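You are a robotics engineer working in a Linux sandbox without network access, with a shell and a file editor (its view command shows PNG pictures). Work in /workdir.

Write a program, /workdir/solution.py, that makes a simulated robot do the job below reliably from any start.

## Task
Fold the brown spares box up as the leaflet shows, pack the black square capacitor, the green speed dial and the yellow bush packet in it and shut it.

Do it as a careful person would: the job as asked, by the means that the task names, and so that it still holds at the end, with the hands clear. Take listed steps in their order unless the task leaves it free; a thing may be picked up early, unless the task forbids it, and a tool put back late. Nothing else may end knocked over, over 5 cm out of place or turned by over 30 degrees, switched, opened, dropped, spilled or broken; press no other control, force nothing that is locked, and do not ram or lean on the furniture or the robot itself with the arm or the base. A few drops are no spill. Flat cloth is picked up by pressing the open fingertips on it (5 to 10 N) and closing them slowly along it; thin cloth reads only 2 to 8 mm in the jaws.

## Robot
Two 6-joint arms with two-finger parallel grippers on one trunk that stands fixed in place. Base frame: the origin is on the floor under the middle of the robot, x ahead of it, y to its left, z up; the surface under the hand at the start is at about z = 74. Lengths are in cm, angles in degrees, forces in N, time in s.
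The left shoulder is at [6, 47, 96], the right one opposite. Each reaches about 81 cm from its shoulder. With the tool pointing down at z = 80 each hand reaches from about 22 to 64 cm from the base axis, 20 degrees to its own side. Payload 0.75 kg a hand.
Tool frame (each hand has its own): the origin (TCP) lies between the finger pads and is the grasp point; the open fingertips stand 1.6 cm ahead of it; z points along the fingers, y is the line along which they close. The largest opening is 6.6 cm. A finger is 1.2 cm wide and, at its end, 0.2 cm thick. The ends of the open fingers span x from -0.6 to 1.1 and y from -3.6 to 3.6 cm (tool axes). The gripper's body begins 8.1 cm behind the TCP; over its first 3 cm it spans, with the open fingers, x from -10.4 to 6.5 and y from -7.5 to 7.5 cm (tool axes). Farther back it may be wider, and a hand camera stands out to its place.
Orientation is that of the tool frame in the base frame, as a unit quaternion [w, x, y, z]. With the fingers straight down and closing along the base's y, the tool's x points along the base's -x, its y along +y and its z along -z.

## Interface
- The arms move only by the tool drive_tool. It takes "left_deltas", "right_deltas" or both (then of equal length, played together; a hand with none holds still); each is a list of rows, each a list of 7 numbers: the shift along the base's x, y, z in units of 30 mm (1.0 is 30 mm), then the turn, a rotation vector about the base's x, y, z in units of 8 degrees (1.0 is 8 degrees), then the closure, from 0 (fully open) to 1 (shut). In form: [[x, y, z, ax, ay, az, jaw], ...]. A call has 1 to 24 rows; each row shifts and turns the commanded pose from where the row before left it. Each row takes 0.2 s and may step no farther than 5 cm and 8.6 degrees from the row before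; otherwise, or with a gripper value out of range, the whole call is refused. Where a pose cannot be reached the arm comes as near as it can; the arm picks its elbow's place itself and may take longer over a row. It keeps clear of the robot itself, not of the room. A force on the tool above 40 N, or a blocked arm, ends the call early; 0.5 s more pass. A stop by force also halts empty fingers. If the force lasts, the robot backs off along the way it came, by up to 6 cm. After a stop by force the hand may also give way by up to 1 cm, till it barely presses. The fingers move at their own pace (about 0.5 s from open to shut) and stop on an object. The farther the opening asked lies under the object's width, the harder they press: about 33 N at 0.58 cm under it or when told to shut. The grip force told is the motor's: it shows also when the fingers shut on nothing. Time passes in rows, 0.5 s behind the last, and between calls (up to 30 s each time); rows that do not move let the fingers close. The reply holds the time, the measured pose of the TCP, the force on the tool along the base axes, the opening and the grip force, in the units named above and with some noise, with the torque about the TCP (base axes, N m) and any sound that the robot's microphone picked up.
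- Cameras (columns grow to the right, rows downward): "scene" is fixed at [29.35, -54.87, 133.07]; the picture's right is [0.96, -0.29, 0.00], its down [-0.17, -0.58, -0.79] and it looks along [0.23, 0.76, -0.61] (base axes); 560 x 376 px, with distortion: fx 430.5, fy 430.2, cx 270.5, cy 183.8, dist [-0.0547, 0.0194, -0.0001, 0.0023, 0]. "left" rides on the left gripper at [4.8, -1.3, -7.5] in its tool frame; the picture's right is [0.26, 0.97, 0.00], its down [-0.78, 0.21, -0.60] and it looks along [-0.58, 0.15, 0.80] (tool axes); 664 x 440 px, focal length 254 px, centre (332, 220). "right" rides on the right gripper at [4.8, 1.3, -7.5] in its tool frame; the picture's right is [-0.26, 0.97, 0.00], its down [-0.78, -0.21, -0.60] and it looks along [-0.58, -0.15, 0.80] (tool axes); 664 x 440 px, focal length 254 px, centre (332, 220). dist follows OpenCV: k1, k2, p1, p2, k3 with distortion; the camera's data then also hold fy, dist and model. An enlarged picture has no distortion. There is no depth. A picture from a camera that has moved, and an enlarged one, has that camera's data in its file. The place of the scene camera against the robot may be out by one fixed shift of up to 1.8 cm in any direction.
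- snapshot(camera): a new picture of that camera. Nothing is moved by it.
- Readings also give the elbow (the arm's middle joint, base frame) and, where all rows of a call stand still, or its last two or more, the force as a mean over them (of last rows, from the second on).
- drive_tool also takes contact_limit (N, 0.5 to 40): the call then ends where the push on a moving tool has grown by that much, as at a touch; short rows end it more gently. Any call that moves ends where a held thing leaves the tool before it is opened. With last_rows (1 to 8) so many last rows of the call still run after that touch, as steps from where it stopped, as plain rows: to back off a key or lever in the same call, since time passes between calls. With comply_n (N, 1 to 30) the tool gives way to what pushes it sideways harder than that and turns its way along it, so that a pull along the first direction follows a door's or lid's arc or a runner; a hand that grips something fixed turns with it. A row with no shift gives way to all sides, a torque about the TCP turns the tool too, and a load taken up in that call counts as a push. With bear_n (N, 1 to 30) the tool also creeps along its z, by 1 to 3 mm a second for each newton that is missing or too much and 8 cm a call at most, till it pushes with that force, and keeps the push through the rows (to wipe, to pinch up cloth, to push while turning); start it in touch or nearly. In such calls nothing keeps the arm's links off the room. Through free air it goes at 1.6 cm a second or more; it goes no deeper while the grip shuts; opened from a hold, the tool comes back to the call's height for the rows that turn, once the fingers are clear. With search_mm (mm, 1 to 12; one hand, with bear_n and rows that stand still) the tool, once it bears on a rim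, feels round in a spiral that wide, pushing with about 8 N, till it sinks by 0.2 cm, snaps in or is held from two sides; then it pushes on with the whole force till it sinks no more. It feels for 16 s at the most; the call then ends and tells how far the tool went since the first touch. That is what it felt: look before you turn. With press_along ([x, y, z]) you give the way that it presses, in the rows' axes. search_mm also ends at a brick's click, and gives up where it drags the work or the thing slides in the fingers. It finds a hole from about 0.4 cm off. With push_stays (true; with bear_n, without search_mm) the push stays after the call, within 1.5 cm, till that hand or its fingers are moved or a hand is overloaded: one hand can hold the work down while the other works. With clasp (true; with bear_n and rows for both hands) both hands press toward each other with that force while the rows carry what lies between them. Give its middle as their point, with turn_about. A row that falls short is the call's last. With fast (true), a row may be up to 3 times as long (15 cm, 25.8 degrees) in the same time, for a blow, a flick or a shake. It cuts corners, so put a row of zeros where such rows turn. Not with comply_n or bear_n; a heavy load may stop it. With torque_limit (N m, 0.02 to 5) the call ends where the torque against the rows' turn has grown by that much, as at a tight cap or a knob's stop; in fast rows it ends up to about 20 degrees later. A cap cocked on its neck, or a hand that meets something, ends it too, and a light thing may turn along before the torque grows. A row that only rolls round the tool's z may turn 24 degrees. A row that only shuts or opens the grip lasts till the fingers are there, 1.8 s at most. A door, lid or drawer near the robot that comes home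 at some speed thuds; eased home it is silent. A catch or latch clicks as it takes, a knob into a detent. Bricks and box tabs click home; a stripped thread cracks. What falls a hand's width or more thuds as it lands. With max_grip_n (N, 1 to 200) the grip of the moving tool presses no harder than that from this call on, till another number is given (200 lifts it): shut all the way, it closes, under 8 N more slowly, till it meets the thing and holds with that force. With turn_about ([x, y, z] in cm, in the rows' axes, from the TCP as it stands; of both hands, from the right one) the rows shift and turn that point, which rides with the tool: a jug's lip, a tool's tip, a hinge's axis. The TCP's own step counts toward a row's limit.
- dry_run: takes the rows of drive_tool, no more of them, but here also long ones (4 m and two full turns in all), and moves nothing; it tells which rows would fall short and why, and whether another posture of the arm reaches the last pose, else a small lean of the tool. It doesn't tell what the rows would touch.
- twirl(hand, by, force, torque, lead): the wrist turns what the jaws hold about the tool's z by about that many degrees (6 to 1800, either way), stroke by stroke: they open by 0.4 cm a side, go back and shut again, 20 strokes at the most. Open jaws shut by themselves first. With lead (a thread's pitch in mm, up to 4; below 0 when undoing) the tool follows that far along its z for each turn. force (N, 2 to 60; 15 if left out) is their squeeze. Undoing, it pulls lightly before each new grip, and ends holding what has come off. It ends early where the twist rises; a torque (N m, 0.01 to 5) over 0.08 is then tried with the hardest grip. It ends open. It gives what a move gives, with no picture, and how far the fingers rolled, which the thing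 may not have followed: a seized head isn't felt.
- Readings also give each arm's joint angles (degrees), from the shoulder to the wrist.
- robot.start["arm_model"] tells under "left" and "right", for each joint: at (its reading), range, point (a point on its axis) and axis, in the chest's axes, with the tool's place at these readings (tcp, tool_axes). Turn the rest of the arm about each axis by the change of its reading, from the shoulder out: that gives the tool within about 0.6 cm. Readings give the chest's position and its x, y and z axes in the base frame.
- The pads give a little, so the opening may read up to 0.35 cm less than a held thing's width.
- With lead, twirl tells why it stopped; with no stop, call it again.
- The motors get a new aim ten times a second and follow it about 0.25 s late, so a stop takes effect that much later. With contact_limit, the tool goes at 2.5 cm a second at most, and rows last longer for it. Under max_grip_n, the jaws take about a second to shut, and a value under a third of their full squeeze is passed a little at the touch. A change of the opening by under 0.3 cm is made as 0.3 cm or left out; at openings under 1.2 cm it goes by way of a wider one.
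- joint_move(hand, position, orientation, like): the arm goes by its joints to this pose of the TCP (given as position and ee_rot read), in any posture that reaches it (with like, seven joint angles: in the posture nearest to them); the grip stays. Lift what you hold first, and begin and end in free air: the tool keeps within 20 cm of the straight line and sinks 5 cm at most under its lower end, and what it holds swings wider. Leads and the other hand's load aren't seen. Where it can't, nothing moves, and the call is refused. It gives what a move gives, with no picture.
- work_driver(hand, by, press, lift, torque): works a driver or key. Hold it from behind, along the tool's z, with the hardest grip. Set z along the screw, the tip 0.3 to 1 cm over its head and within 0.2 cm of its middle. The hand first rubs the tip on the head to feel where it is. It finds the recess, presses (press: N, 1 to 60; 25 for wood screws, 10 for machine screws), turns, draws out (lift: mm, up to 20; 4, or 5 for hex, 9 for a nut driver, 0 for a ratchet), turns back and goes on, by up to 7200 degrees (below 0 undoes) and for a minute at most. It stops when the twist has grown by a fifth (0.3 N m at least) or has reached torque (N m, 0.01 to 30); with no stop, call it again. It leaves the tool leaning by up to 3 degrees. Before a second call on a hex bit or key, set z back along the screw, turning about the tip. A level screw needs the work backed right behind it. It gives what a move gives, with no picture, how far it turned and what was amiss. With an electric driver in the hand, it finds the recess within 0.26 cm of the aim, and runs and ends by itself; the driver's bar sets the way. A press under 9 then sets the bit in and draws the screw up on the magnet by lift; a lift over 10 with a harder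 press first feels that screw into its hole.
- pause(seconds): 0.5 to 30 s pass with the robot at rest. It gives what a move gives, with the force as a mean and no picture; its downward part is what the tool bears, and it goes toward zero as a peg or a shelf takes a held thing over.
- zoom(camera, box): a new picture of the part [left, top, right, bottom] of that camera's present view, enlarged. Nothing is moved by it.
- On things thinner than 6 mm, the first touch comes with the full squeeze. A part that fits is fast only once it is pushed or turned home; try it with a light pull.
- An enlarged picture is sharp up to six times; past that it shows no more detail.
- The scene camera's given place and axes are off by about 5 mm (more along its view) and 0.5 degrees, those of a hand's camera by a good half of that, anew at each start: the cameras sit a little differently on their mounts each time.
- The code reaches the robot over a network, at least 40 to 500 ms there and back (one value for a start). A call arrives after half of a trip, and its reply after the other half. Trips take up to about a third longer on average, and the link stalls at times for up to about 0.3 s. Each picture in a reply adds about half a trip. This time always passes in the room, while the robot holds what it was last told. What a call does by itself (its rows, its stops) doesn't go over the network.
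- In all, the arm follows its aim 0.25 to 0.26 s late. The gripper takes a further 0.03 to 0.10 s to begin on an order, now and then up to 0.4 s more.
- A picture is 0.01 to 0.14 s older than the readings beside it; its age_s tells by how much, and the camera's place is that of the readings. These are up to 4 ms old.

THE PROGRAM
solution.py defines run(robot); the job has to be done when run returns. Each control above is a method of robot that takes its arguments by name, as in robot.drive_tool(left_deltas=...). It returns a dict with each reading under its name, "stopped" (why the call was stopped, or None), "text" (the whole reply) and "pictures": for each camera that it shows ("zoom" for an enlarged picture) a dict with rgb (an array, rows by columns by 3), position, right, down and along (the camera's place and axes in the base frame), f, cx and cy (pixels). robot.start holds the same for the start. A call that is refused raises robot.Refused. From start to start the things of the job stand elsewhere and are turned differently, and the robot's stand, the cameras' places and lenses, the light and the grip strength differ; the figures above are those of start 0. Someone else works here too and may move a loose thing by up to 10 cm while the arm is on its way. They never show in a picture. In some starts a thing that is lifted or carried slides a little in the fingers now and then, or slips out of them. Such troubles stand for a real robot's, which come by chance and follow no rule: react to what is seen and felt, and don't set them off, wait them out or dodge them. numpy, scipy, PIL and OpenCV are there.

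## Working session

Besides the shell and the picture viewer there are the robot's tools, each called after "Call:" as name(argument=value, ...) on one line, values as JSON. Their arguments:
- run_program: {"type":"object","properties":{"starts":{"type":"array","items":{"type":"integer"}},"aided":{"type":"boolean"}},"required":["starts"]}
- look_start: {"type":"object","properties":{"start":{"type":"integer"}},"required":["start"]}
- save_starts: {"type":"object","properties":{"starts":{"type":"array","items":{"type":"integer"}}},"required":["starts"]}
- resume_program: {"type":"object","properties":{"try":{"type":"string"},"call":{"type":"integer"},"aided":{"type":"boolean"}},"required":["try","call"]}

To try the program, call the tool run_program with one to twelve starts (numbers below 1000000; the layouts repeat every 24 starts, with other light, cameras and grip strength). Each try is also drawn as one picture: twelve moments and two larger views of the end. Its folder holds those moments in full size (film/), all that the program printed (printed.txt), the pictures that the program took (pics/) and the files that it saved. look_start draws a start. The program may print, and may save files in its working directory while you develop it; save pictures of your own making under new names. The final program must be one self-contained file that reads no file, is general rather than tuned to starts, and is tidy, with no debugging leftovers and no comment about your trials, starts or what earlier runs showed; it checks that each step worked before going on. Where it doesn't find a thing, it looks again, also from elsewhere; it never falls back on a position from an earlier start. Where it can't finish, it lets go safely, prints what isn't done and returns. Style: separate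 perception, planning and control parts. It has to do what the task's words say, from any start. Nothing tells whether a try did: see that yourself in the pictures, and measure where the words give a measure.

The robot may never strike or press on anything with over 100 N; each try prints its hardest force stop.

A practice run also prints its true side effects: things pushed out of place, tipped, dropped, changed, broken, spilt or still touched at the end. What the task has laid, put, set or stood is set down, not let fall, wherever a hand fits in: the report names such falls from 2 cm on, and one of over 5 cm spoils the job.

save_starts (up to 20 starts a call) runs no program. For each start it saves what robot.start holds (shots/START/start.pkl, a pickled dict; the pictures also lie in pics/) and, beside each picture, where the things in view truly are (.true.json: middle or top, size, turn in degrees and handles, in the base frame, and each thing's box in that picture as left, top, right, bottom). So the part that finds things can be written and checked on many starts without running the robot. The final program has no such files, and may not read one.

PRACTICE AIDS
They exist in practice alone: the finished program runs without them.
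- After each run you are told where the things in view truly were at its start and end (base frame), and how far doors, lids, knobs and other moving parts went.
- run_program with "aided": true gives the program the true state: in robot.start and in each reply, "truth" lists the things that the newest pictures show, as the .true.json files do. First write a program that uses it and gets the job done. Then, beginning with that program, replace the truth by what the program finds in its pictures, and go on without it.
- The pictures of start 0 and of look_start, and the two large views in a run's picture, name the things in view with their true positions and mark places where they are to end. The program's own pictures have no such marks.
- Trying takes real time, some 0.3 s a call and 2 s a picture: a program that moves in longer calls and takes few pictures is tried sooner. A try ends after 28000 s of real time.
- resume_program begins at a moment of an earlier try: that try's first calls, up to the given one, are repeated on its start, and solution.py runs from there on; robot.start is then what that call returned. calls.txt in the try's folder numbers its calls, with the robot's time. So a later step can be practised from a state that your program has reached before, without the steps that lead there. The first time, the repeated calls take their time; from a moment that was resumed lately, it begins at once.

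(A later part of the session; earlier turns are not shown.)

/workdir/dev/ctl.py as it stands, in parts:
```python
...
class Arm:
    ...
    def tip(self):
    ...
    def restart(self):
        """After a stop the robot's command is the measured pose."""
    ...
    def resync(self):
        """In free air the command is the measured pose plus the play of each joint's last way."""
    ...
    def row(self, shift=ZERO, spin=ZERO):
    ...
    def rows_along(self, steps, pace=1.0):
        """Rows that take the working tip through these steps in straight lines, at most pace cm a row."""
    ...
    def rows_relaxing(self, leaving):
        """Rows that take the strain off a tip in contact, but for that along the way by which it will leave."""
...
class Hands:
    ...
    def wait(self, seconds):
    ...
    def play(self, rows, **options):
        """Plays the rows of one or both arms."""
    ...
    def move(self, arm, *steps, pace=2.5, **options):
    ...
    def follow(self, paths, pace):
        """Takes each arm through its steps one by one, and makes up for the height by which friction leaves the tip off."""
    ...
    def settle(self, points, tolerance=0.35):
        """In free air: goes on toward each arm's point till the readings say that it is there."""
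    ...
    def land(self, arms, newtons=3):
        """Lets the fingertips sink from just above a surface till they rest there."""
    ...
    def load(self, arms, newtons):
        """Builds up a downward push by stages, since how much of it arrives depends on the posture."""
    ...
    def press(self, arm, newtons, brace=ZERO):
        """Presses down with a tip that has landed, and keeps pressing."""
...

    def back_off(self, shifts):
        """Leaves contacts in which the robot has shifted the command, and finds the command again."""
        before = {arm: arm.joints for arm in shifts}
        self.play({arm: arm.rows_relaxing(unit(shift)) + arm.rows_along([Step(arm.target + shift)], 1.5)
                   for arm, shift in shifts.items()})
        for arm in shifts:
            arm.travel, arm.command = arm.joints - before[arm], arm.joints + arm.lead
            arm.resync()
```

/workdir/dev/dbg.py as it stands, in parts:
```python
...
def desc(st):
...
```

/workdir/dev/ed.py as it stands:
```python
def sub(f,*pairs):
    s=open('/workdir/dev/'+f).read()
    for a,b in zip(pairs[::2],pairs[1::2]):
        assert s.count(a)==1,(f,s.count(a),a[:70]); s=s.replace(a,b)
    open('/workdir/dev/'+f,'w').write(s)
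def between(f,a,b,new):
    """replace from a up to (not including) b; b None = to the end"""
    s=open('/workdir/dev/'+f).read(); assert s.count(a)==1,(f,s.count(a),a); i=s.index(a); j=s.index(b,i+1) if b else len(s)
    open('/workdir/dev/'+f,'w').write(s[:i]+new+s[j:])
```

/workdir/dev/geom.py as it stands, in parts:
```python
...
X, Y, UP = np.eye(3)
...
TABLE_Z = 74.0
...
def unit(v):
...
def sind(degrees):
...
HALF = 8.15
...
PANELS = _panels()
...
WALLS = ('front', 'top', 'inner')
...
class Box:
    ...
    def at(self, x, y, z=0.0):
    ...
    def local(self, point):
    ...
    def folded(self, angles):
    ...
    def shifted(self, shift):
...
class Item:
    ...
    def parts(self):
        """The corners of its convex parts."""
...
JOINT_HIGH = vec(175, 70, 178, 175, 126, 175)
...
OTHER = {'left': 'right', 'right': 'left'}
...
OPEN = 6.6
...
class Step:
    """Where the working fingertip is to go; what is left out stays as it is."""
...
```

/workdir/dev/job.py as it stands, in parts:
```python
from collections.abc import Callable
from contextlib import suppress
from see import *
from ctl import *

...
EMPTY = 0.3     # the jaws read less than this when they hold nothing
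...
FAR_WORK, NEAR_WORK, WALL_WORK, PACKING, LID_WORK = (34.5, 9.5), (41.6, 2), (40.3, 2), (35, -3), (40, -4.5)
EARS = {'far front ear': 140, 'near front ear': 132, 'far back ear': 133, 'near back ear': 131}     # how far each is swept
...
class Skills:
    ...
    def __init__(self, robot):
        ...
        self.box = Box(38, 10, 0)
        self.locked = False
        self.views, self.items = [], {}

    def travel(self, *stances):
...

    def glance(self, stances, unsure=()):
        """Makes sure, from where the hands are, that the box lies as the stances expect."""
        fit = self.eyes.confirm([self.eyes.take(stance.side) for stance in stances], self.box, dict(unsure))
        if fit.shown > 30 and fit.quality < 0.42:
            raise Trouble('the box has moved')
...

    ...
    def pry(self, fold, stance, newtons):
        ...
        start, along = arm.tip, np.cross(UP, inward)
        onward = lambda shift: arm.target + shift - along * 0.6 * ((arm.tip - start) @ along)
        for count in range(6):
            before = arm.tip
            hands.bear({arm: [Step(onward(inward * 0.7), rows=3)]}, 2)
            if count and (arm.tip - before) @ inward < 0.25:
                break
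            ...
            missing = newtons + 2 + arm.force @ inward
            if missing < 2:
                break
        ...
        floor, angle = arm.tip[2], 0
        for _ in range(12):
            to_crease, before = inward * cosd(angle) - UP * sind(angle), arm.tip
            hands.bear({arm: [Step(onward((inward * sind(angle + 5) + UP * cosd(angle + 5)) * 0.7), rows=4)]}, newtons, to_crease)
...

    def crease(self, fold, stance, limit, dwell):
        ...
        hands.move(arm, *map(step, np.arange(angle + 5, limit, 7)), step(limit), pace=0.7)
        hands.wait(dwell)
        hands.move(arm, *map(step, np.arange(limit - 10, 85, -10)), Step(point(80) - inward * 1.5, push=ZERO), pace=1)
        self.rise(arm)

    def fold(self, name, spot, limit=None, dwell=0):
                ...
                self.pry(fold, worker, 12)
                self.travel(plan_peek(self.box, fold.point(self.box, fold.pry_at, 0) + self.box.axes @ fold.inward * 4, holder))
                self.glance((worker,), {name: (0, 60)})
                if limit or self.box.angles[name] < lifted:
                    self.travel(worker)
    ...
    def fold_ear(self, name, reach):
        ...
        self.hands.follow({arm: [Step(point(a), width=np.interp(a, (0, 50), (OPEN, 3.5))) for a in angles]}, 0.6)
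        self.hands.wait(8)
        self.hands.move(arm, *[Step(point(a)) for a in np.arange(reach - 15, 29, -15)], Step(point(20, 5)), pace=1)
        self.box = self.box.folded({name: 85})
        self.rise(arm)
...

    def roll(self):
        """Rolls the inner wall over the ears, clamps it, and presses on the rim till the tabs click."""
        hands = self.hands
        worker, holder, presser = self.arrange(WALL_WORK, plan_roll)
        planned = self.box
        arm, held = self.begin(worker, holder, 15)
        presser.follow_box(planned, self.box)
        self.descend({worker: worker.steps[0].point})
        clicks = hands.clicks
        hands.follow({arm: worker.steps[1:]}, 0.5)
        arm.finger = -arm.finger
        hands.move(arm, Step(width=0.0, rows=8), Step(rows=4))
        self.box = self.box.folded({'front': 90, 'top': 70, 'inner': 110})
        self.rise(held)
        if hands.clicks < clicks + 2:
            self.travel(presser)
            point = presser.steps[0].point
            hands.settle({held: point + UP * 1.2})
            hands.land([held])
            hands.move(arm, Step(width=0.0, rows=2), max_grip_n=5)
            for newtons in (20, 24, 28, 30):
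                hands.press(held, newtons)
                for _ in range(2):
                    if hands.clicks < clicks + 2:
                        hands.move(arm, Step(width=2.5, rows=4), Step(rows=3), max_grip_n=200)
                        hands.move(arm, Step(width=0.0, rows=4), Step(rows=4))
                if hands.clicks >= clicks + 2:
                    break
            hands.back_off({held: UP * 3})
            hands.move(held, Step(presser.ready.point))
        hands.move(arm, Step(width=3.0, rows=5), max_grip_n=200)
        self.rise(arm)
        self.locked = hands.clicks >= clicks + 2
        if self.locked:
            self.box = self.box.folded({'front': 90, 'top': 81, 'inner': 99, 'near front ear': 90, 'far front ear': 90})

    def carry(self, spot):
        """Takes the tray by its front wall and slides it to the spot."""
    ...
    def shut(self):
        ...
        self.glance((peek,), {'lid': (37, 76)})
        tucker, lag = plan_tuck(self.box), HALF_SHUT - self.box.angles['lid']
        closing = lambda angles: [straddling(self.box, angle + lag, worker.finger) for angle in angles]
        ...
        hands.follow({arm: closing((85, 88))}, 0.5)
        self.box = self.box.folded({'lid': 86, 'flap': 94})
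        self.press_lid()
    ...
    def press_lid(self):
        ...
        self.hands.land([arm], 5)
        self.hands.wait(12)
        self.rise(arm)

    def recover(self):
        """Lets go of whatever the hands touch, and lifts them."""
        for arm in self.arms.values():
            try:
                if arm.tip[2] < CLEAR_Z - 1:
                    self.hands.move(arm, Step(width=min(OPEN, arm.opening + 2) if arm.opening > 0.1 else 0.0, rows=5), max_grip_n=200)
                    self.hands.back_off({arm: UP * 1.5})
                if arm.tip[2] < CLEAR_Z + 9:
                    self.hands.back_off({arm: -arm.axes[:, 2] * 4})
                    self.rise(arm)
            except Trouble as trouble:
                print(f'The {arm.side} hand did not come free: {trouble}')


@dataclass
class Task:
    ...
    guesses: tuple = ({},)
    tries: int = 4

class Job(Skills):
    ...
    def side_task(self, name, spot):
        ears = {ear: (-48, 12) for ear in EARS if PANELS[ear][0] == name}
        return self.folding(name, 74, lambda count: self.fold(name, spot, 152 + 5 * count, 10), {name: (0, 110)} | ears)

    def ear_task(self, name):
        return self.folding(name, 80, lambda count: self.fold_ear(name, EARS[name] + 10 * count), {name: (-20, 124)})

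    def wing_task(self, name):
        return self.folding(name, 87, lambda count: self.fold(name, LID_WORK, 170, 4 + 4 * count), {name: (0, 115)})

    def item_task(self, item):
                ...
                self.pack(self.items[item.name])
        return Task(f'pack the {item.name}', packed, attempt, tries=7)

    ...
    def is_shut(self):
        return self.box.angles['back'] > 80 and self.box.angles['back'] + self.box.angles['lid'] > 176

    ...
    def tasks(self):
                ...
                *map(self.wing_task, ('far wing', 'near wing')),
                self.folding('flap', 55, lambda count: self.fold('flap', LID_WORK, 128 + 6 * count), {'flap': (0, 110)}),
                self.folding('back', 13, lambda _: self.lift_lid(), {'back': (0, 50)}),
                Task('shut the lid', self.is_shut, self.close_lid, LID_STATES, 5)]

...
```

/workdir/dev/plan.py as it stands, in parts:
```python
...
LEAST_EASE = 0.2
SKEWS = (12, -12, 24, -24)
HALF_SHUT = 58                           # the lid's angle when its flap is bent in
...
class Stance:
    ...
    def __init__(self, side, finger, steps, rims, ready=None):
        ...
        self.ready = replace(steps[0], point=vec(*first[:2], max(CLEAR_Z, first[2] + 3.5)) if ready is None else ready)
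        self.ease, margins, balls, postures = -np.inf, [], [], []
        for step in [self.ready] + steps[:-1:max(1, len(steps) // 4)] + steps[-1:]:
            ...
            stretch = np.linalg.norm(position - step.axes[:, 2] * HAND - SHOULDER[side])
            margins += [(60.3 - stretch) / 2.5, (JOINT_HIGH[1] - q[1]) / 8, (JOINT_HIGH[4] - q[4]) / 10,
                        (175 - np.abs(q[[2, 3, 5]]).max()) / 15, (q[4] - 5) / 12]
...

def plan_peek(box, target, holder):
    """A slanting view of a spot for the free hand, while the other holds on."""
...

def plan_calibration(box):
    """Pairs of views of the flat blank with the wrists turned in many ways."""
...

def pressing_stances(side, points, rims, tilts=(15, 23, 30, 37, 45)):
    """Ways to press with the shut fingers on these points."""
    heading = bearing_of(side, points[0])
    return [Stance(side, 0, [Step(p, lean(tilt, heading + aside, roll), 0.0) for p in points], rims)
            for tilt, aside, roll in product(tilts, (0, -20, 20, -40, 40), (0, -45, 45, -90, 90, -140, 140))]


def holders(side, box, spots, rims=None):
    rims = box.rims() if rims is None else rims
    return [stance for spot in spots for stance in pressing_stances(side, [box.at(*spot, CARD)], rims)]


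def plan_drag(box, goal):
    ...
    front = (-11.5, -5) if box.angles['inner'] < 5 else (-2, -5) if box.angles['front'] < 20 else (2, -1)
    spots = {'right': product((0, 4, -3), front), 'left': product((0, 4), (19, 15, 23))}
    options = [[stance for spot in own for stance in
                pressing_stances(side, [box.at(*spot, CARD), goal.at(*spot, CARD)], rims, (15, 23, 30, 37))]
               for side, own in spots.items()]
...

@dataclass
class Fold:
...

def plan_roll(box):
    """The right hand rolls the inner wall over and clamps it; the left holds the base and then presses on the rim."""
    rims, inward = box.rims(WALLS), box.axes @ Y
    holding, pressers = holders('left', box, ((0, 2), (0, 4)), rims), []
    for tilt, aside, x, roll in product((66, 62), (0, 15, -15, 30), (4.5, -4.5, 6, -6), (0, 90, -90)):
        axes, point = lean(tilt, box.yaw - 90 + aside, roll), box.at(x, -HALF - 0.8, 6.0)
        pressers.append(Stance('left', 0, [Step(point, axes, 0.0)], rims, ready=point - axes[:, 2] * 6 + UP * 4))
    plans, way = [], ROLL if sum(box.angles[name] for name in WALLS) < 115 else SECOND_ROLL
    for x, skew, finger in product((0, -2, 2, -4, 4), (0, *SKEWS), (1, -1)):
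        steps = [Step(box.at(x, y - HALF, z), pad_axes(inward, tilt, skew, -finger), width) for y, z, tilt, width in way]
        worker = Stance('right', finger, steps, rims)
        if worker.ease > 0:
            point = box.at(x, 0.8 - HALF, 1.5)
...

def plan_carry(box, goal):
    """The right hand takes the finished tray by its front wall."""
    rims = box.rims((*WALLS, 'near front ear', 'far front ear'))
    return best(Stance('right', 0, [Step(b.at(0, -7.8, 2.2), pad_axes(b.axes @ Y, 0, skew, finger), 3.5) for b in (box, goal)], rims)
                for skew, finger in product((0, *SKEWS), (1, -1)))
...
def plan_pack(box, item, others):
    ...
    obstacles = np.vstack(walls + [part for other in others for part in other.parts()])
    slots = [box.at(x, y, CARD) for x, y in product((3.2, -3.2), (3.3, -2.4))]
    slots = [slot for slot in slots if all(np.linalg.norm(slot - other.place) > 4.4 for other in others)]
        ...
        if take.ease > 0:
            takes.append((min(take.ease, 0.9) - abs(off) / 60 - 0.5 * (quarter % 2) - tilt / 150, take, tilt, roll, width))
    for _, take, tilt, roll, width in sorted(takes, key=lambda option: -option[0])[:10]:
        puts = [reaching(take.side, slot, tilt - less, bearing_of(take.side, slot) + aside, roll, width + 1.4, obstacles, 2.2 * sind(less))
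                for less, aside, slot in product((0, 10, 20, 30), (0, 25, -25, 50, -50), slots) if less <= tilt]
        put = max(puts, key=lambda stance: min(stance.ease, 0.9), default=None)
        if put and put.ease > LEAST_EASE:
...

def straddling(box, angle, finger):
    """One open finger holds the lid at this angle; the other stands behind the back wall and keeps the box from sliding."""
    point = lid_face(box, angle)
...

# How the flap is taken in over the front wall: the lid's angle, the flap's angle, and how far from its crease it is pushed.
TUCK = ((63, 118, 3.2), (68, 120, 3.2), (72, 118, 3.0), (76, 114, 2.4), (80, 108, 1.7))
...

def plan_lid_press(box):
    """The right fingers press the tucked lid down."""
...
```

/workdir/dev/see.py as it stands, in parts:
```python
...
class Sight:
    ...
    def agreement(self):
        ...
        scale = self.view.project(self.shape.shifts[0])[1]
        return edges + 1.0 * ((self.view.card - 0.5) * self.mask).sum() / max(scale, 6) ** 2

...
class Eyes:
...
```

```bash
cd /workdir/dev; sed -i 's/return edges + 1.0 \* ((self.view.card/return edges + 0.5 * ((self.view.card/' see.py; python - <<'EOF'
from ed import *
# ---- ctl
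between('ctl.py','    def back_off(self, shifts):',None,'''    def back_off(self, shifts):
        """Leaves contacts in which the robot has shifted the command, and finds the command again."""
        starts = {arm: arm.tip for arm in shifts}
        for _ in range(3):
            before = {arm: arm.joints for arm in shifts}
            self.play({arm: arm.rows_relaxing(unit(shift)) + arm.rows_along([Step(arm.target + shift)], 1.5)
                       for arm, shift in shifts.items()})
            for arm in shifts:
                arm.travel, arm.command = arm.joints - before[arm], arm.joints + arm.lead
                arm.resync()
            shifts = {arm: shift for arm, shift in shifts.items() if (arm.tip - starts[arm]) @ shift < 0.4 * shift @ shift}
            if not shifts:
                break

    def withdraw(self, arm, shift):
        """Shifts the command as it is, also from a pose that the arm was forced into."""
        count = int(np.linalg.norm(shift)) + 1
        self.play({arm: [arm.row(shift / count)] * count})
        arm.restart()
''')
# ---- plan
between('plan.py','def plan_peek(','def plan_calibration(','''def plan_peek(box, target, holder, headings=(45, 60, 30, 75)):
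    """A slanting view of a spot for the free hand, while the other holds on."""
    side, s = OTHER[holder.side], 1 if holder.side == 'left' else -1
    views = [viewing(side, target, tilt, box.yaw + s * heading, 33, box.axes @ Y, box.rims())
             for heading, tilt in product(headings, (40, 33, 48))]
    return best_pair(views, [holder])[0]


''')
sub('plan.py','''            margins += [(60.3 - stretch) / 2.5, (JOINT_HIGH''','''            self.stretch = min(self.stretch, stretch)
            margins += [(60.3 - stretch) / 2.5, (JOINT_HIGH''',
'self.ease, margins, balls, postures = -np.inf, [], [], []','self.ease, self.stretch, margins, balls, postures = -np.inf, np.inf, [], [], []')
between('plan.py','def pressing_stances(','def holders(','''def pressing_stances(side, points, rims, tilts=(15, 23, 30, 37, 45)):
    """Ways to press with the shut fingers on these points. An arm that is folded tight is too stiff for it."""
    heading = bearing_of(side, points[0])
    stances = [Stance(side, 0, [Step(p, lean(tilt, heading + aside, roll), 0.0) for p in points], rims)
               for tilt, aside, roll in product(tilts, (0, -20, 20, -40, 40), (0, -45, 45, -90, 90, -140, 140))]
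    for stance in stances:
        stance.ease = min(stance.ease, (stance.stretch - 19) / 11)
    return stances


''')
sub('plan.py',"'left': product((0, 4), (19, 15, 23))}","'left': product((0, 4), (19, 15, 11, 23))}","rims, (15, 23, 30, 37))]","rims, (15, 8, 23, 30, 37))]")
between('plan.py','def plan_roll(box):','def plan_carry(','''def plan_roll(box):
    """The right hand rolls the inner wall over and clamps it; the left holds the base and then lies across the rim."""
    rims, inward = box.rims(WALLS), box.axes @ Y
    axes, point = lean(66, box.yaw - 90), box.at(6, -CLAMP_Y - 1.3, 6.0)
    presser = Stance('left', 0, [Step(point, axes, 0.0)], rims, ready=point - axes[:, 2] * 6 + UP * 4)
    way = ROLL if sum(box.angles[name] for name in WALLS) < 115 else SECOND_ROLL
    workers = [Stance('right', finger, [Step(box.at(-4, y - HALF, z), pad_axes(inward, tilt, -12, -finger), width)
                                        for y, z, tilt, width in way], rims) for finger in (1,)]
    return *best_pair(workers, holders('left', box, ((0, 2), (0, 4)), rims)), best([presser])


''')
sub('plan.py','''    workers = [Stance('right', finger, [Step(box.at(-4, y - HALF, z), pad_axes(inward, tilt, -12, -finger), width)
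                                        for y, z, tilt, width in way], rims) for finger in (1,)]
    return *best_pair(workers, holders''','''    worker = Stance('right', 1, [Step(box.at(-4, y - HALF, z), pad_axes(inward, tilt, -12, -1), width) for y, z, tilt, width in way], rims)
    return *best_pair([worker], holders''','b.at(0, -7.8, 2.2)','b.at(0, -CLAMP_Y, 2.2)',
'SKEWS = (12','CLAMP_Y = 7.9                            # the middle of the finished front wall\nWING_ROOM = 6.6                          # the lid\'s wings come down this far from the middle\nSKEWS = (12',
'product((3.2, -3.2), (3.3, -2.4))','product((2.9, -2.9), (3.4, -2.4))',
"takes.append((min(take.ease, 0.9) - abs(off) / 60 - 0.5 * (quarter % 2) - tilt / 150, take, tilt, roll, width))",
"takes.append((min(take.ease, 0.9) - abs(off) / 60 - 0.5 * (quarter % 2) - tilt / 150, take, tilt, roll, width, 90 * quarter + off))")
between('plan.py','    for _, take, tilt, roll, width in sorted(takes','        put = max(puts','''    for _, take, tilt, roll, width, skew in sorted(takes, key=lambda option: -option[0])[:10]:
        puts = []
        for less, aside, slot in product(range(0, min(tilt, 30) + 1, 10), (0, 25, -25, 50, -50), slots):
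            heading = bearing_of(take.side, slot) + aside
            put = reaching(take.side, slot, tilt - less, heading, roll, width + 1.4, obstacles, 2.2 * sind(less))
            corners = np.vstack(replace(item, place=slot, yaw=heading - skew).parts())
            put.ease = min(put.ease, (WING_ROOM - np.abs((corners - box.origin) @ box.axes[:, 0]).max()) / 1.8)
            puts.append(put)
''')
between('plan.py','def straddling(','def straddling(box, angle, finger):' if 0 else '    """One open finger','''def lid_angle(box, point):
    _, y, z = box.local(point)
    return np.degrees(np.arctan2(HALF - y, z - 5.47))


def straddling(box, angle, finger):
''')
between('plan.py','# How the flap is taken in','def plan_lid_press(','''def tucking(box, lid):
    """Where a fingertip keeps the flap within the front wall as the lid comes down."""
    flap, radius = np.interp(lid, (56, 66, 74, 81), (114, 120, 117, 107)), np.interp(lid, (72, 81), (2.6, 1.6))
    return flap_face(box, lid, flap, radius)


def plan_tuck(box):
    """The right fingers bend the flap in under the half shut lid, and lead it down behind the front wall."""
    rims = box.rims(PANELS)
    points = [flap_face(box, box.angles['lid'], flap, 3.2) for flap in (25, 50, 72, 92, 112)] + [tucking(box, 81)]
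    return best(Stance('right', 0, [Step(point, lean(tilt, box.yaw + heading, roll), 0.0) for point in points],
                       rims, ready=box.at(0, -15, 14)) for tilt, heading, roll in product((45, 40, 35), (75, 60, 45), (180, 0)))


''')
# ---- job
sub('job.py','from collections.abc import Callable\n','from collections import Counter\nfrom collections.abc import Callable\n',
'from contextlib import suppress\n','from contextlib import suppress\nfrom itertools import takewhile\n',
'        self.locked = False\n','        self.locked, self.pressed_home, self.creased = False, False, Counter()\n',
'''    def glance(self, stances, unsure=()):
        """Makes sure, from where the hands are, that the box lies as the stances expect."""
        fit = self.eyes.confirm([self.eyes.take(stance.side) for stance in stances], self.box, dict(unsure))
''','''    def glance(self, stances, unsure=(), views=None):
        """Makes sure, from where the hands are, that the box lies as the stances expect."""
        fit = self.eyes.confirm(views or [self.eyes.take(stance.side) for stance in stances], self.box, dict(unsure))
''',
'''        onward = lambda shift: arm.target + shift - along * 0.6 * ((arm.tip - start) @ along)
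''','''        onward = lambda shift: arm.target + shift - along * 0.6 * ((arm.tip - start) @ along)
        past_edge = lambda: (arm.tip - start) @ inward > 2.3
''',
'if count and (arm.tip - before) @ inward < 0.25:','if count and (arm.tip - before) @ inward < 0.25 or past_edge():',
'if missing < 2:','if missing < 2 or past_edge():',
'        for _ in range(12):\n            to_crease','        for _ in range(0 if past_edge() else 12):\n            to_crease',
'''        hands.wait(dwell)
''','''        hands.wait(dwell)
        self.creased[fold.name] += 1
''',
'''                self.travel(plan_peek(self.box, fold.point(self.box, fold.pry_at, 0) + self.box.axes @ fold.inward * 4, holder))
                self.glance((worker,), {name: (0, 60)})
''','''                target = fold.point(self.box, fold.pry_at, 0) + self.box.axes @ fold.inward * 4
                peeks = [plan_peek(self.box, target, holder, headings) for headings in ((100, 90, 110, 80, 70), (45, 60, 30))]
                self.glance((worker,), {name: (0, 80)}, [self.views_from([peek])[0] for peek in peeks])
''',
'''        self.hands.wait(8)
        self.hands.move(arm, *[Step(point(a))''','''        self.hands.wait(8)
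        self.creased[name] += 1
        self.hands.move(arm, *[Step(point(a))''')
between('job.py','    def roll(self):','    def carry(self','''    def roll(self):
        """Rolls the inner wall over the ears, clamps it, and presses on the rim till the tabs click."""
        hands = self.hands
        worker, holder, presser = self.arrange(WALL_WORK, plan_roll)
        planned, clicks = self.box, hands.clicks
        clicked = lambda: hands.clicks >= clicks + 2
        arm, held = self.begin(worker, holder, 15)
        self.descend({worker: worker.steps[0].point})
        try:
            hands.follow({arm: worker.steps[1:]}, 0.5)
            arm.finger = -arm.finger
            hands.move(arm, Step(width=0.0, rows=8), Step(rows=4))
            self.rise(held)
            drawn = self.box.axes @ Y * (self.box.local(arm.tip)[1] + CLAMP_Y)
            self.box = self.box.shifted(drawn).folded({'front': 90, 'top': 70, 'inner': 110})
            presser.follow_box(planned, self.box)
            self.travel(presser)
            hands.settle({held: presser.steps[0].point + UP * 1.2})
            hands.land([held])
            hands.move(arm, Step(width=0.0, rows=2), max_grip_n=5)
            for newtons in takewhile(lambda _: not clicked(), (20, 23, 26, 28)):
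                hands.press(held, newtons)
                for _ in takewhile(lambda _: not clicked(), range(2)):
                    hands.move(arm, Step(width=2.5, rows=4), Step(rows=3), max_grip_n=200)
                    hands.move(arm, Step(width=0.0, rows=4), Step(rows=4))
        finally:
            self.locked = clicked()
        hands.move(arm, Step(width=3.0, rows=5), max_grip_n=200)
        self.rise(arm)
        hands.back_off({held: UP * 4})
        hands.move(held, Step(presser.ready.point))
        if self.locked:
            self.box = self.box.folded({'front': 90, 'top': 81, 'inner': 99, 'near front ear': 90, 'far front ear': 90})

''')
between('job.py',"        tucker, lag = plan_tuck(self.box)","        self.box = self.box.folded({'lid': 86",'''        tucker, offset = plan_tuck(self.box), lid_angle(self.box, arm.tip) - self.box.angles['lid']
        lid = lambda: lid_angle(self.box, arm.tip) - offset
        closing = lambda angles: (straddling(self.box, angle + offset, worker.finger) for angle in angles)
        self.travel(tucker)
        hands.settle({helper: tucker.steps[0].point})
        hands.follow({helper: tucker.steps[1:-1]}, 0.5)
        angles = np.arange(lid() + 4, 100, 4)
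        hands.follow({arm: closing(takewhile(lambda _: lid() < 77, angles)), helper: (Step(tucking(self.box, lid() + 4)) for _ in angles)}, 0.5)
        hands.move(helper, Step(helper.target - self.box.axes @ Y * 4 + UP * 3), pace=1)
        hands.follow({arm: closing((85, 88))}, 0.5)
''')
sub('job.py','''        self.hands.wait(12)
''','''        self.hands.wait(12)
        self.pressed_home = arm.tip[2] < TABLE_Z + 6.5
''',"return self.box.angles['back'] > 80 and self.box.angles['back'] + self.box.angles['lid'] > 176",
"return self.pressed_home and self.box.angles['back'] > 80 and self.box.angles['back'] + self.box.angles['lid'] > 175",
'lambda count: self.fold(name, spot, 152 + 5 * count, 10)','lambda _: self.fold(name, spot, 152 + 5 * self.creased[name], 10)',
'lambda count: self.fold_ear(name, EARS[name] + 10 * count)','lambda _: self.fold_ear(name, EARS[name] + 10 * min(self.creased[name], 2))',
'lambda count: self.fold(name, LID_WORK, 170, 4 + 4 * count)','lambda _: self.fold(name, LID_WORK, 170, 1 + 4 * self.creased[name])',
"lambda count: self.fold('flap', LID_WORK, 128 + 6 * count)","lambda _: self.fold('flap', LID_WORK, 128 + 6 * self.creased['flap'])",
'    tries: int = 4','    tries: int = 6','LID_STATES, 5)','LID_STATES, 8)','tries=7)','tries=8)')
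between('job.py','    def recover(self):','@dataclass','''    def recover(self):
        """Lets go of whatever the hands touch, and lifts them."""
        hands, low = self.hands, [arm for arm in self.arms.values() if arm.tip[2] < CLEAR_Z + 9]
        for arm in low:
            if arm.tip[2] < CLEAR_Z - 1 and arm.opening > EMPTY:
                with suppress(Trouble):
                    hands.move(arm, Step(width=min(OPEN, arm.opening + 2), rows=5), max_grip_n=200)
        for arm, shift in product(low * 2, (UP * 2, None, UP * 5)):
            if arm.tip[2] < CLEAR_Z + 2:
                with suppress(Trouble):
                    hands.withdraw(arm, -arm.axes[:, 2] * 4 if shift is None else shift)


''')
EOF
grep -n "def recover" -A16 job.py | head -20; cat t.py t3.py t4.py | cut -c1-200
```

```text
389:    def recover(self):
390-        """Lets go of whatever the hands touch, and lifts them."""
391-        hands, low = self.hands, [arm for arm in self.arms.values() if arm.tip[2] < CLEAR_Z + 9]
392-        for arm in low:
393-            if arm.tip[2] < CLEAR_Z - 1 and arm.opening > EMPTY:
394-                with suppress(Trouble):
395-                    hands.move(arm, Step(width=min(OPEN, arm.opening + 2), rows=5), max_grip_n=200)
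396-        for arm, shift in product(low * 2, (UP * 2, None, UP * 5)):
397-            if arm.tip[2] < CLEAR_Z + 2:
398-                with suppress(Trouble):
399-                    hands.withdraw(arm, -arm.axes[:, 2] * 4 if shift is None else shift)
400-
401-
402-@dataclass
403-class Task:
404-    """A step of the job: how to tell that it is done, how to make an attempt, and how the creases may lie after one."""
405-    what: str
from plan import *
import time,sys
T=dict(front=90,top=79,inner=100); S={'near side':89,'far side':89}; E={k:90 for k in CREASES if 'ear' in k.split()}
def ease(f,*a):
    try: r=f(*a)
    except Trouble: return 0
    r=[r] if isinstance(r,Stance) else r
    e=min(s.ease for s in r)
    if len(r)>1 and r[0].side!=r[1].side: e=min(e,(gap(r[0].balls,r[1].balls)-1.5)/3)
    return min(e,.94)
def grid(title,xs,ys,tests,yaw=0):
    print(title,*[t[0] for t in tests],sep=',')
    for y in ys: print(str(y).rjust(3),' | '.join(f'{x}: '+''.join('%.0f'%(10*ease(f,Box(x,y,yaw,A),*a)) for _,A,f,*a in tests) for x in xs),flush=True)
if __name__=='__main__':
    S2={'near side':86,'far side':86,'inner':30}; W=S2|E|{'front':50}
    for yaw in map(int,sys.argv[1:]): grid('P2 yaw%d'%yaw,(35,37,39,41,43,45),(-2,1,4,7,10),[('near',{'far side':87,'inner':30},plan_fold,FOLDS['near side'],150)]+[(k,S2,plan_ear,k) for k in E]+[('pul
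from t import *
A=T|S|E
for yaw in map(int,sys.argv[1:]): grid('yaw%d'%yaw,(35,37,39,41,43,45),(-6,-4,-2,0,2),[('fw',A,plan_fold,FOLDS['far wing'],170),('flap',A|{'far wing':95,'near wing':95},plan_fold,FOLDS['flap'],130),('
from t import *
import json,glob
from multiprocessing import Pool
def one(a):
    k,spot,sh=a; rng=np.random.default_rng(k)
    TT={t['name']:t for f in glob.glob(f'/workdir/shots/{k}/pics/*.true.json') for t in json.load(open(f))['things']}
    box=Box(*spot,0,T|S|E); items=[replace(i,place=vec(*TT[i.name]['centre'][:2],74)+sh*vec(*rng.uniform(-1,1,2),0),yaw=TT[i.name]['yaw']) for i in ITEMS]; o=[]; t0=time.time()
    for n,it in enumerate(items):
        try:
            take,put=plan_pack(box,it,items[:n]+items[n+1:]); tl=lambda s:np.degrees(np.arccos(-s.axes[2,2])); hd=np.degrees(np.arctan2(-take.axes[0,1],take.axes[1,1]))
            items[n]=replace(it,place=put.steps[0].point*vec(1,1,0)-put.axes[:,2]*vec(.9,.9,0)+UP*74.3)
            o.append('%s%.0f/%.0f o%.0f e%.1f/%.1f'%(take.side[0],tl(take),tl(put),(hd-it.yaw+90)%180-90,min(take.ease,1),min(put.ease,1)))
        except Trouble: o.append('FAIL(%.0f,%.0f)'%tuple(it.place[:2]))
    return f'{k} '+' | '.join(o)
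if __name__=='__main__':
    t0=time.time(); print(*Pool(2).map(one,[(k,eval(sys.argv[1]),float(sys.argv[2])) for k in range(24)]),sep='\n'); print(time.time()-t0)
```

```bash
cd /workdir/dev; python - <<'EOF'
from ed import *
between('job.py','    def recover(self):','@dataclass','''    def recover(self):
        """Lets go of whatever the hands touch, and lifts them."""
        low = [arm for arm in self.arms.values() if arm.tip[2] < CLEAR_Z + 9]
        for arm in low:
            arm.width = min(OPEN, arm.opening + 1.5)
            with suppress(Trouble):
                self.hands.play({arm: [arm.row()] * 5}, max_grip_n=200)
        for arm in low:
            for count, shift in enumerate((UP * 1.5, -arm.axes[:, 2] * 4, UP * 3, UP * 3, UP * 3, UP * 3)):
                if count < 3 or arm.tip[2] < CLEAR_Z:
                    with suppress(Trouble):
                        self.hands.withdraw(arm, shift)


''')
EOF
python t4.py '(35,-3)' 2 | cut -c1-100; python - <<'EOF'
from t import *
from job import FAR_WORK
import json,glob
np.set_printoptions(precision=1,suppress=True)
from dbg import desc
S2={'near side':86,'far side':86,'inner':30}; W=S2|E|{'front':50}
print([ (p,round(ease(plan_roll,Box(*p,W)),2)) for p in ((40.3,2,0),(37,3,0),(44,3,6),(42,-1,-6),(41,6,8))])
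for k in (0,1,2,3,5,9,10,19,21):
    b=[t for f in glob.glob(f'/workdir/shots/{k}/pics/*.true.json') for t in json.load(open(f))['things'] if t['name']=='brown spares box'][0]
    box=Box(*b['centre'][:2],b['yaw']); goal=Box(*FAR_WORK,box.yaw-np.clip(box.yaw,-28,28)); r,l=plan_drag(box,goal)
    print(k,box.origin[:2],box.yaw,box.local(r.steps[0].point)[:2],desc(r)[:8],round(r.ease,1),box.local(l.steps[0].point)[:2],desc(l)[:8],round(l.stretch),round(l.ease,1))
for name,spot,A in (('far side',(34.5,9.5),{}),('inner',(34.5,9.5),{'far side':87}),('near side',(41.6,2),{'far side':87}),('far wing',(40,-4.5),T|S|E),('near wing',(40,-4.5),T|S|E),('flap',(40,-4.5),T|S|E)):
    o=[]
    for d in ((0,0,0),(2,2,8),(-2,2,-8),(2,-2,-8)):
        box=Box(spot[0]+d[0],spot[1]+d[1],d[2],A); fold=FOLDS[name]
        try:
            w,h=plan_fold(box,fold,150); target = fold.point(box, fold.pry_at, 0) + box.axes @ fold.inward * 4
            o.append([desc(plan_peek(box,target,h,hs)).split(' x')[0][2:] for hs in ((100, 90, 110, 80, 70), (45, 60, 30))])
        except Trouble as t: o.append(str(t)[:20])
    print(name,o)
EOF
```

```text
0 l12/12 o-12 e0.9/0.9 | l0/0 o0 e1.0/1.0 | l22/2 o0 e1.0/0.7
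1 l22/2 o0 e1.0/0.8 | l32/22 o-90 e1.0/0.9 | r32/2 o-0 e0.9/0.8
2 l0/0 o0 e1.0/0.7 | r47/27 o12 e0.7/1.0 | l12/12 o0 e1.0/0.7
3 r40/10 o0 e1.0/0.9 | l0/0 o0 e1.0/0.9 | l0/0 o0 e1.0/0.3
4 l40/30 o-90 e0.9/0.7 | l22/22 o-0 e1.0/1.0 | r40/30 o-78 e1.0/0.7
5 l32/2 o12 e1.0/0.9 | r32/22 o24 e1.0/0.9 | l0/0 o0 e1.0/0.3
6 l12/12 o0 e1.0/0.8 | r47/27 o24 e0.7/1.0 | r47/17 o-12 e0.6/0.8
7 l12/12 o0 e1.0/0.8 | r40/30 o-90 e1.0/0.9 | l0/0 o0 e1.0/0.6
8 l32/22 o-24 e1.0/1.0 | r22/22 o90 e1.0/0.9 | l40/20 o-90 e1.0/0.5
9 l12/12 o0 e1.0/0.8 | l32/22 o-0 e1.0/0.9 | r40/20 o36 e0.9/0.8
10 l22/22 o-90 e1.0/0.7 | l40/20 o-78 e0.9/1.0 | r47/17 o0 e0.3/0.9
11 l22/2 o0 e1.0/0.8 | l12/12 o0 e1.0/1.0 | r40/10 o-24 e0.9/0.9
12 l0/0 o0 e1.0/0.7 | l47/27 o0 e0.7/1.0 | l12/12 o0 e1.0/0.7
13 l22/2 o0 e1.0/0.8 | r32/22 o0 e1.0/1.0 | l32/22 o-12 e0.9/0.9
14 l12/12 o0 e1.0/0.8 | l32/22 o-12 e0.9/0.9 | l12/2 o0 e1.0/0.7
15 l12/12 o0 e1.0/0.8 | l22/22 o-90 e1.0/1.0 | r47/17 o-78 e0.7/0.8
16 l12/12 o-0 e1.0/0.8 | l40/30 o0 e1.0/0.9 | r40/10 o0 e1.0/0.8
17 l32/2 o12 e1.0/0.9 | l12/12 o0 e1.0/1.0 | l40/10 o90 e1.0/0.5
18 l12/12 o0 e1.0/0.8 | l54/24 o-0 e0.2/0.9 | r32/22 o24 e0.9/1.0
19 l12/12 o-90 e1.0/0.6 | r12/12 o0 e1.0/1.0 | l40/10 o-90 e1.0/0.5
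20 l0/0 o0 e1.0/0.7 | l32/22 o0 e1.0/0.9 | l12/12 o0 e1.0/0.7
21 l0/0 o0 e1.0/0.7 | l40/20 o-12 e0.7/0.9 | r47/17 o0 e0.6/0.8
22 l22/22 o-12 e0.9/1.0 | l32/22 o0 e1.0/0.9 | l47/17 o24 e0.7/0.7
23 l0/0 o0 e1.0/0.7 | r32/22 o12 e0.6/0.9 | r32/2 o0 e1.0/0.8
7.2622292041778564
[((40.3, 2, 0), np.float64(0.51)), ((37, 3, 0), np.float64(0.51)), ((44, 3, 6), np.float64(0.51)), ((42, -1, -6), 0), ((41, 6, 8), np.float64(0.51))]
0 [37.1  3.4] -4.0 [ -0.  -11.5] r tilt15 1.8 [ 0. 15.] l tilt8  34 1.3
1 [38.6 16.5] 21.0 [  0.  -11.5] r tilt23 1.4 [ 4. 11.] l tilt15 34 1.3
2 [35.8  4.2] 31.0 [ -0.  -11.5] r tilt15 1.8 [ 0. 15.] l tilt8  33 1.3
3 [36.   3.7] 11.0 [  0.  -11.5] r tilt15 1.8 [-0. 15.] l tilt8  34 1.3
5 [35.5 11.4] -15.0 [ -0.  -11.5] r tilt15 1.8 [ 0. 15.] l tilt8  34 1.3
9 [41.  11.5] 18.0 [ -0.  -11.5] r tilt15 1.5 [ 0. 15.] l tilt8  34 1.3
10 [41.6 16. ] -23.0 [  0.  -11.5] r tilt15 1.7 [-0. 15.] l tilt15 34 1.3
19 [42.3  6.1] -6.0 [ -0.  -11.5] r tilt15 1.8 [ 0. 15.] l tilt8  34 1.3
21 [37.9  3.1] 11.0 [  0.  -11.5] r tilt15 1.8 [-0. 15.] l tilt8  34 1.3
far side [['tilt44 az-118', 'tilt31 az-61'], ['tilt44 az-110', 'tilt31 az-53'], ['tilt44 az-126', 'tilt31 az-69'], ['tilt42 az-118', 'tilt31 az-69']]
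inner [['tilt44 az118', 'tilt31 az61'], ['tilt44 az126', 'tilt31 az69'], ['tilt44 az110', 'tilt31 az53'], ['tilt44 az110', 'tilt31 az53']]
near side [['tilt44 az-118', 'tilt31 az-61'], ['tilt44 az-110', 'tilt31 az-53'], ['tilt44 az-126', 'tilt31 az-69'], ['tilt44 az-126', 'tilt31 az-69']]
far wing [['tilt44 az-118', 'tilt31 az-61'], ['tilt44 az-110', 'tilt31 az-53'], ['tilt42 az-118', 'tilt31 az-69'], 'the arms cannot get ']
near wing [['tilt44 az-118', 'tilt31 az-61'], ['tilt44 az-110', 'tilt31 az-53'], ['tilt44 az-126', 'tilt31 az-69'], ['tilt44 az-126', 'tilt31 az-69']]
flap [['tilt44 az-118', 'tilt31 az-61'], ['tilt44 az-110', 'tilt31 az-53'], ['tilt44 az-126', 'tilt31 az-69'], ['tilt44 az-126', 'tilt31 az-69']]
```

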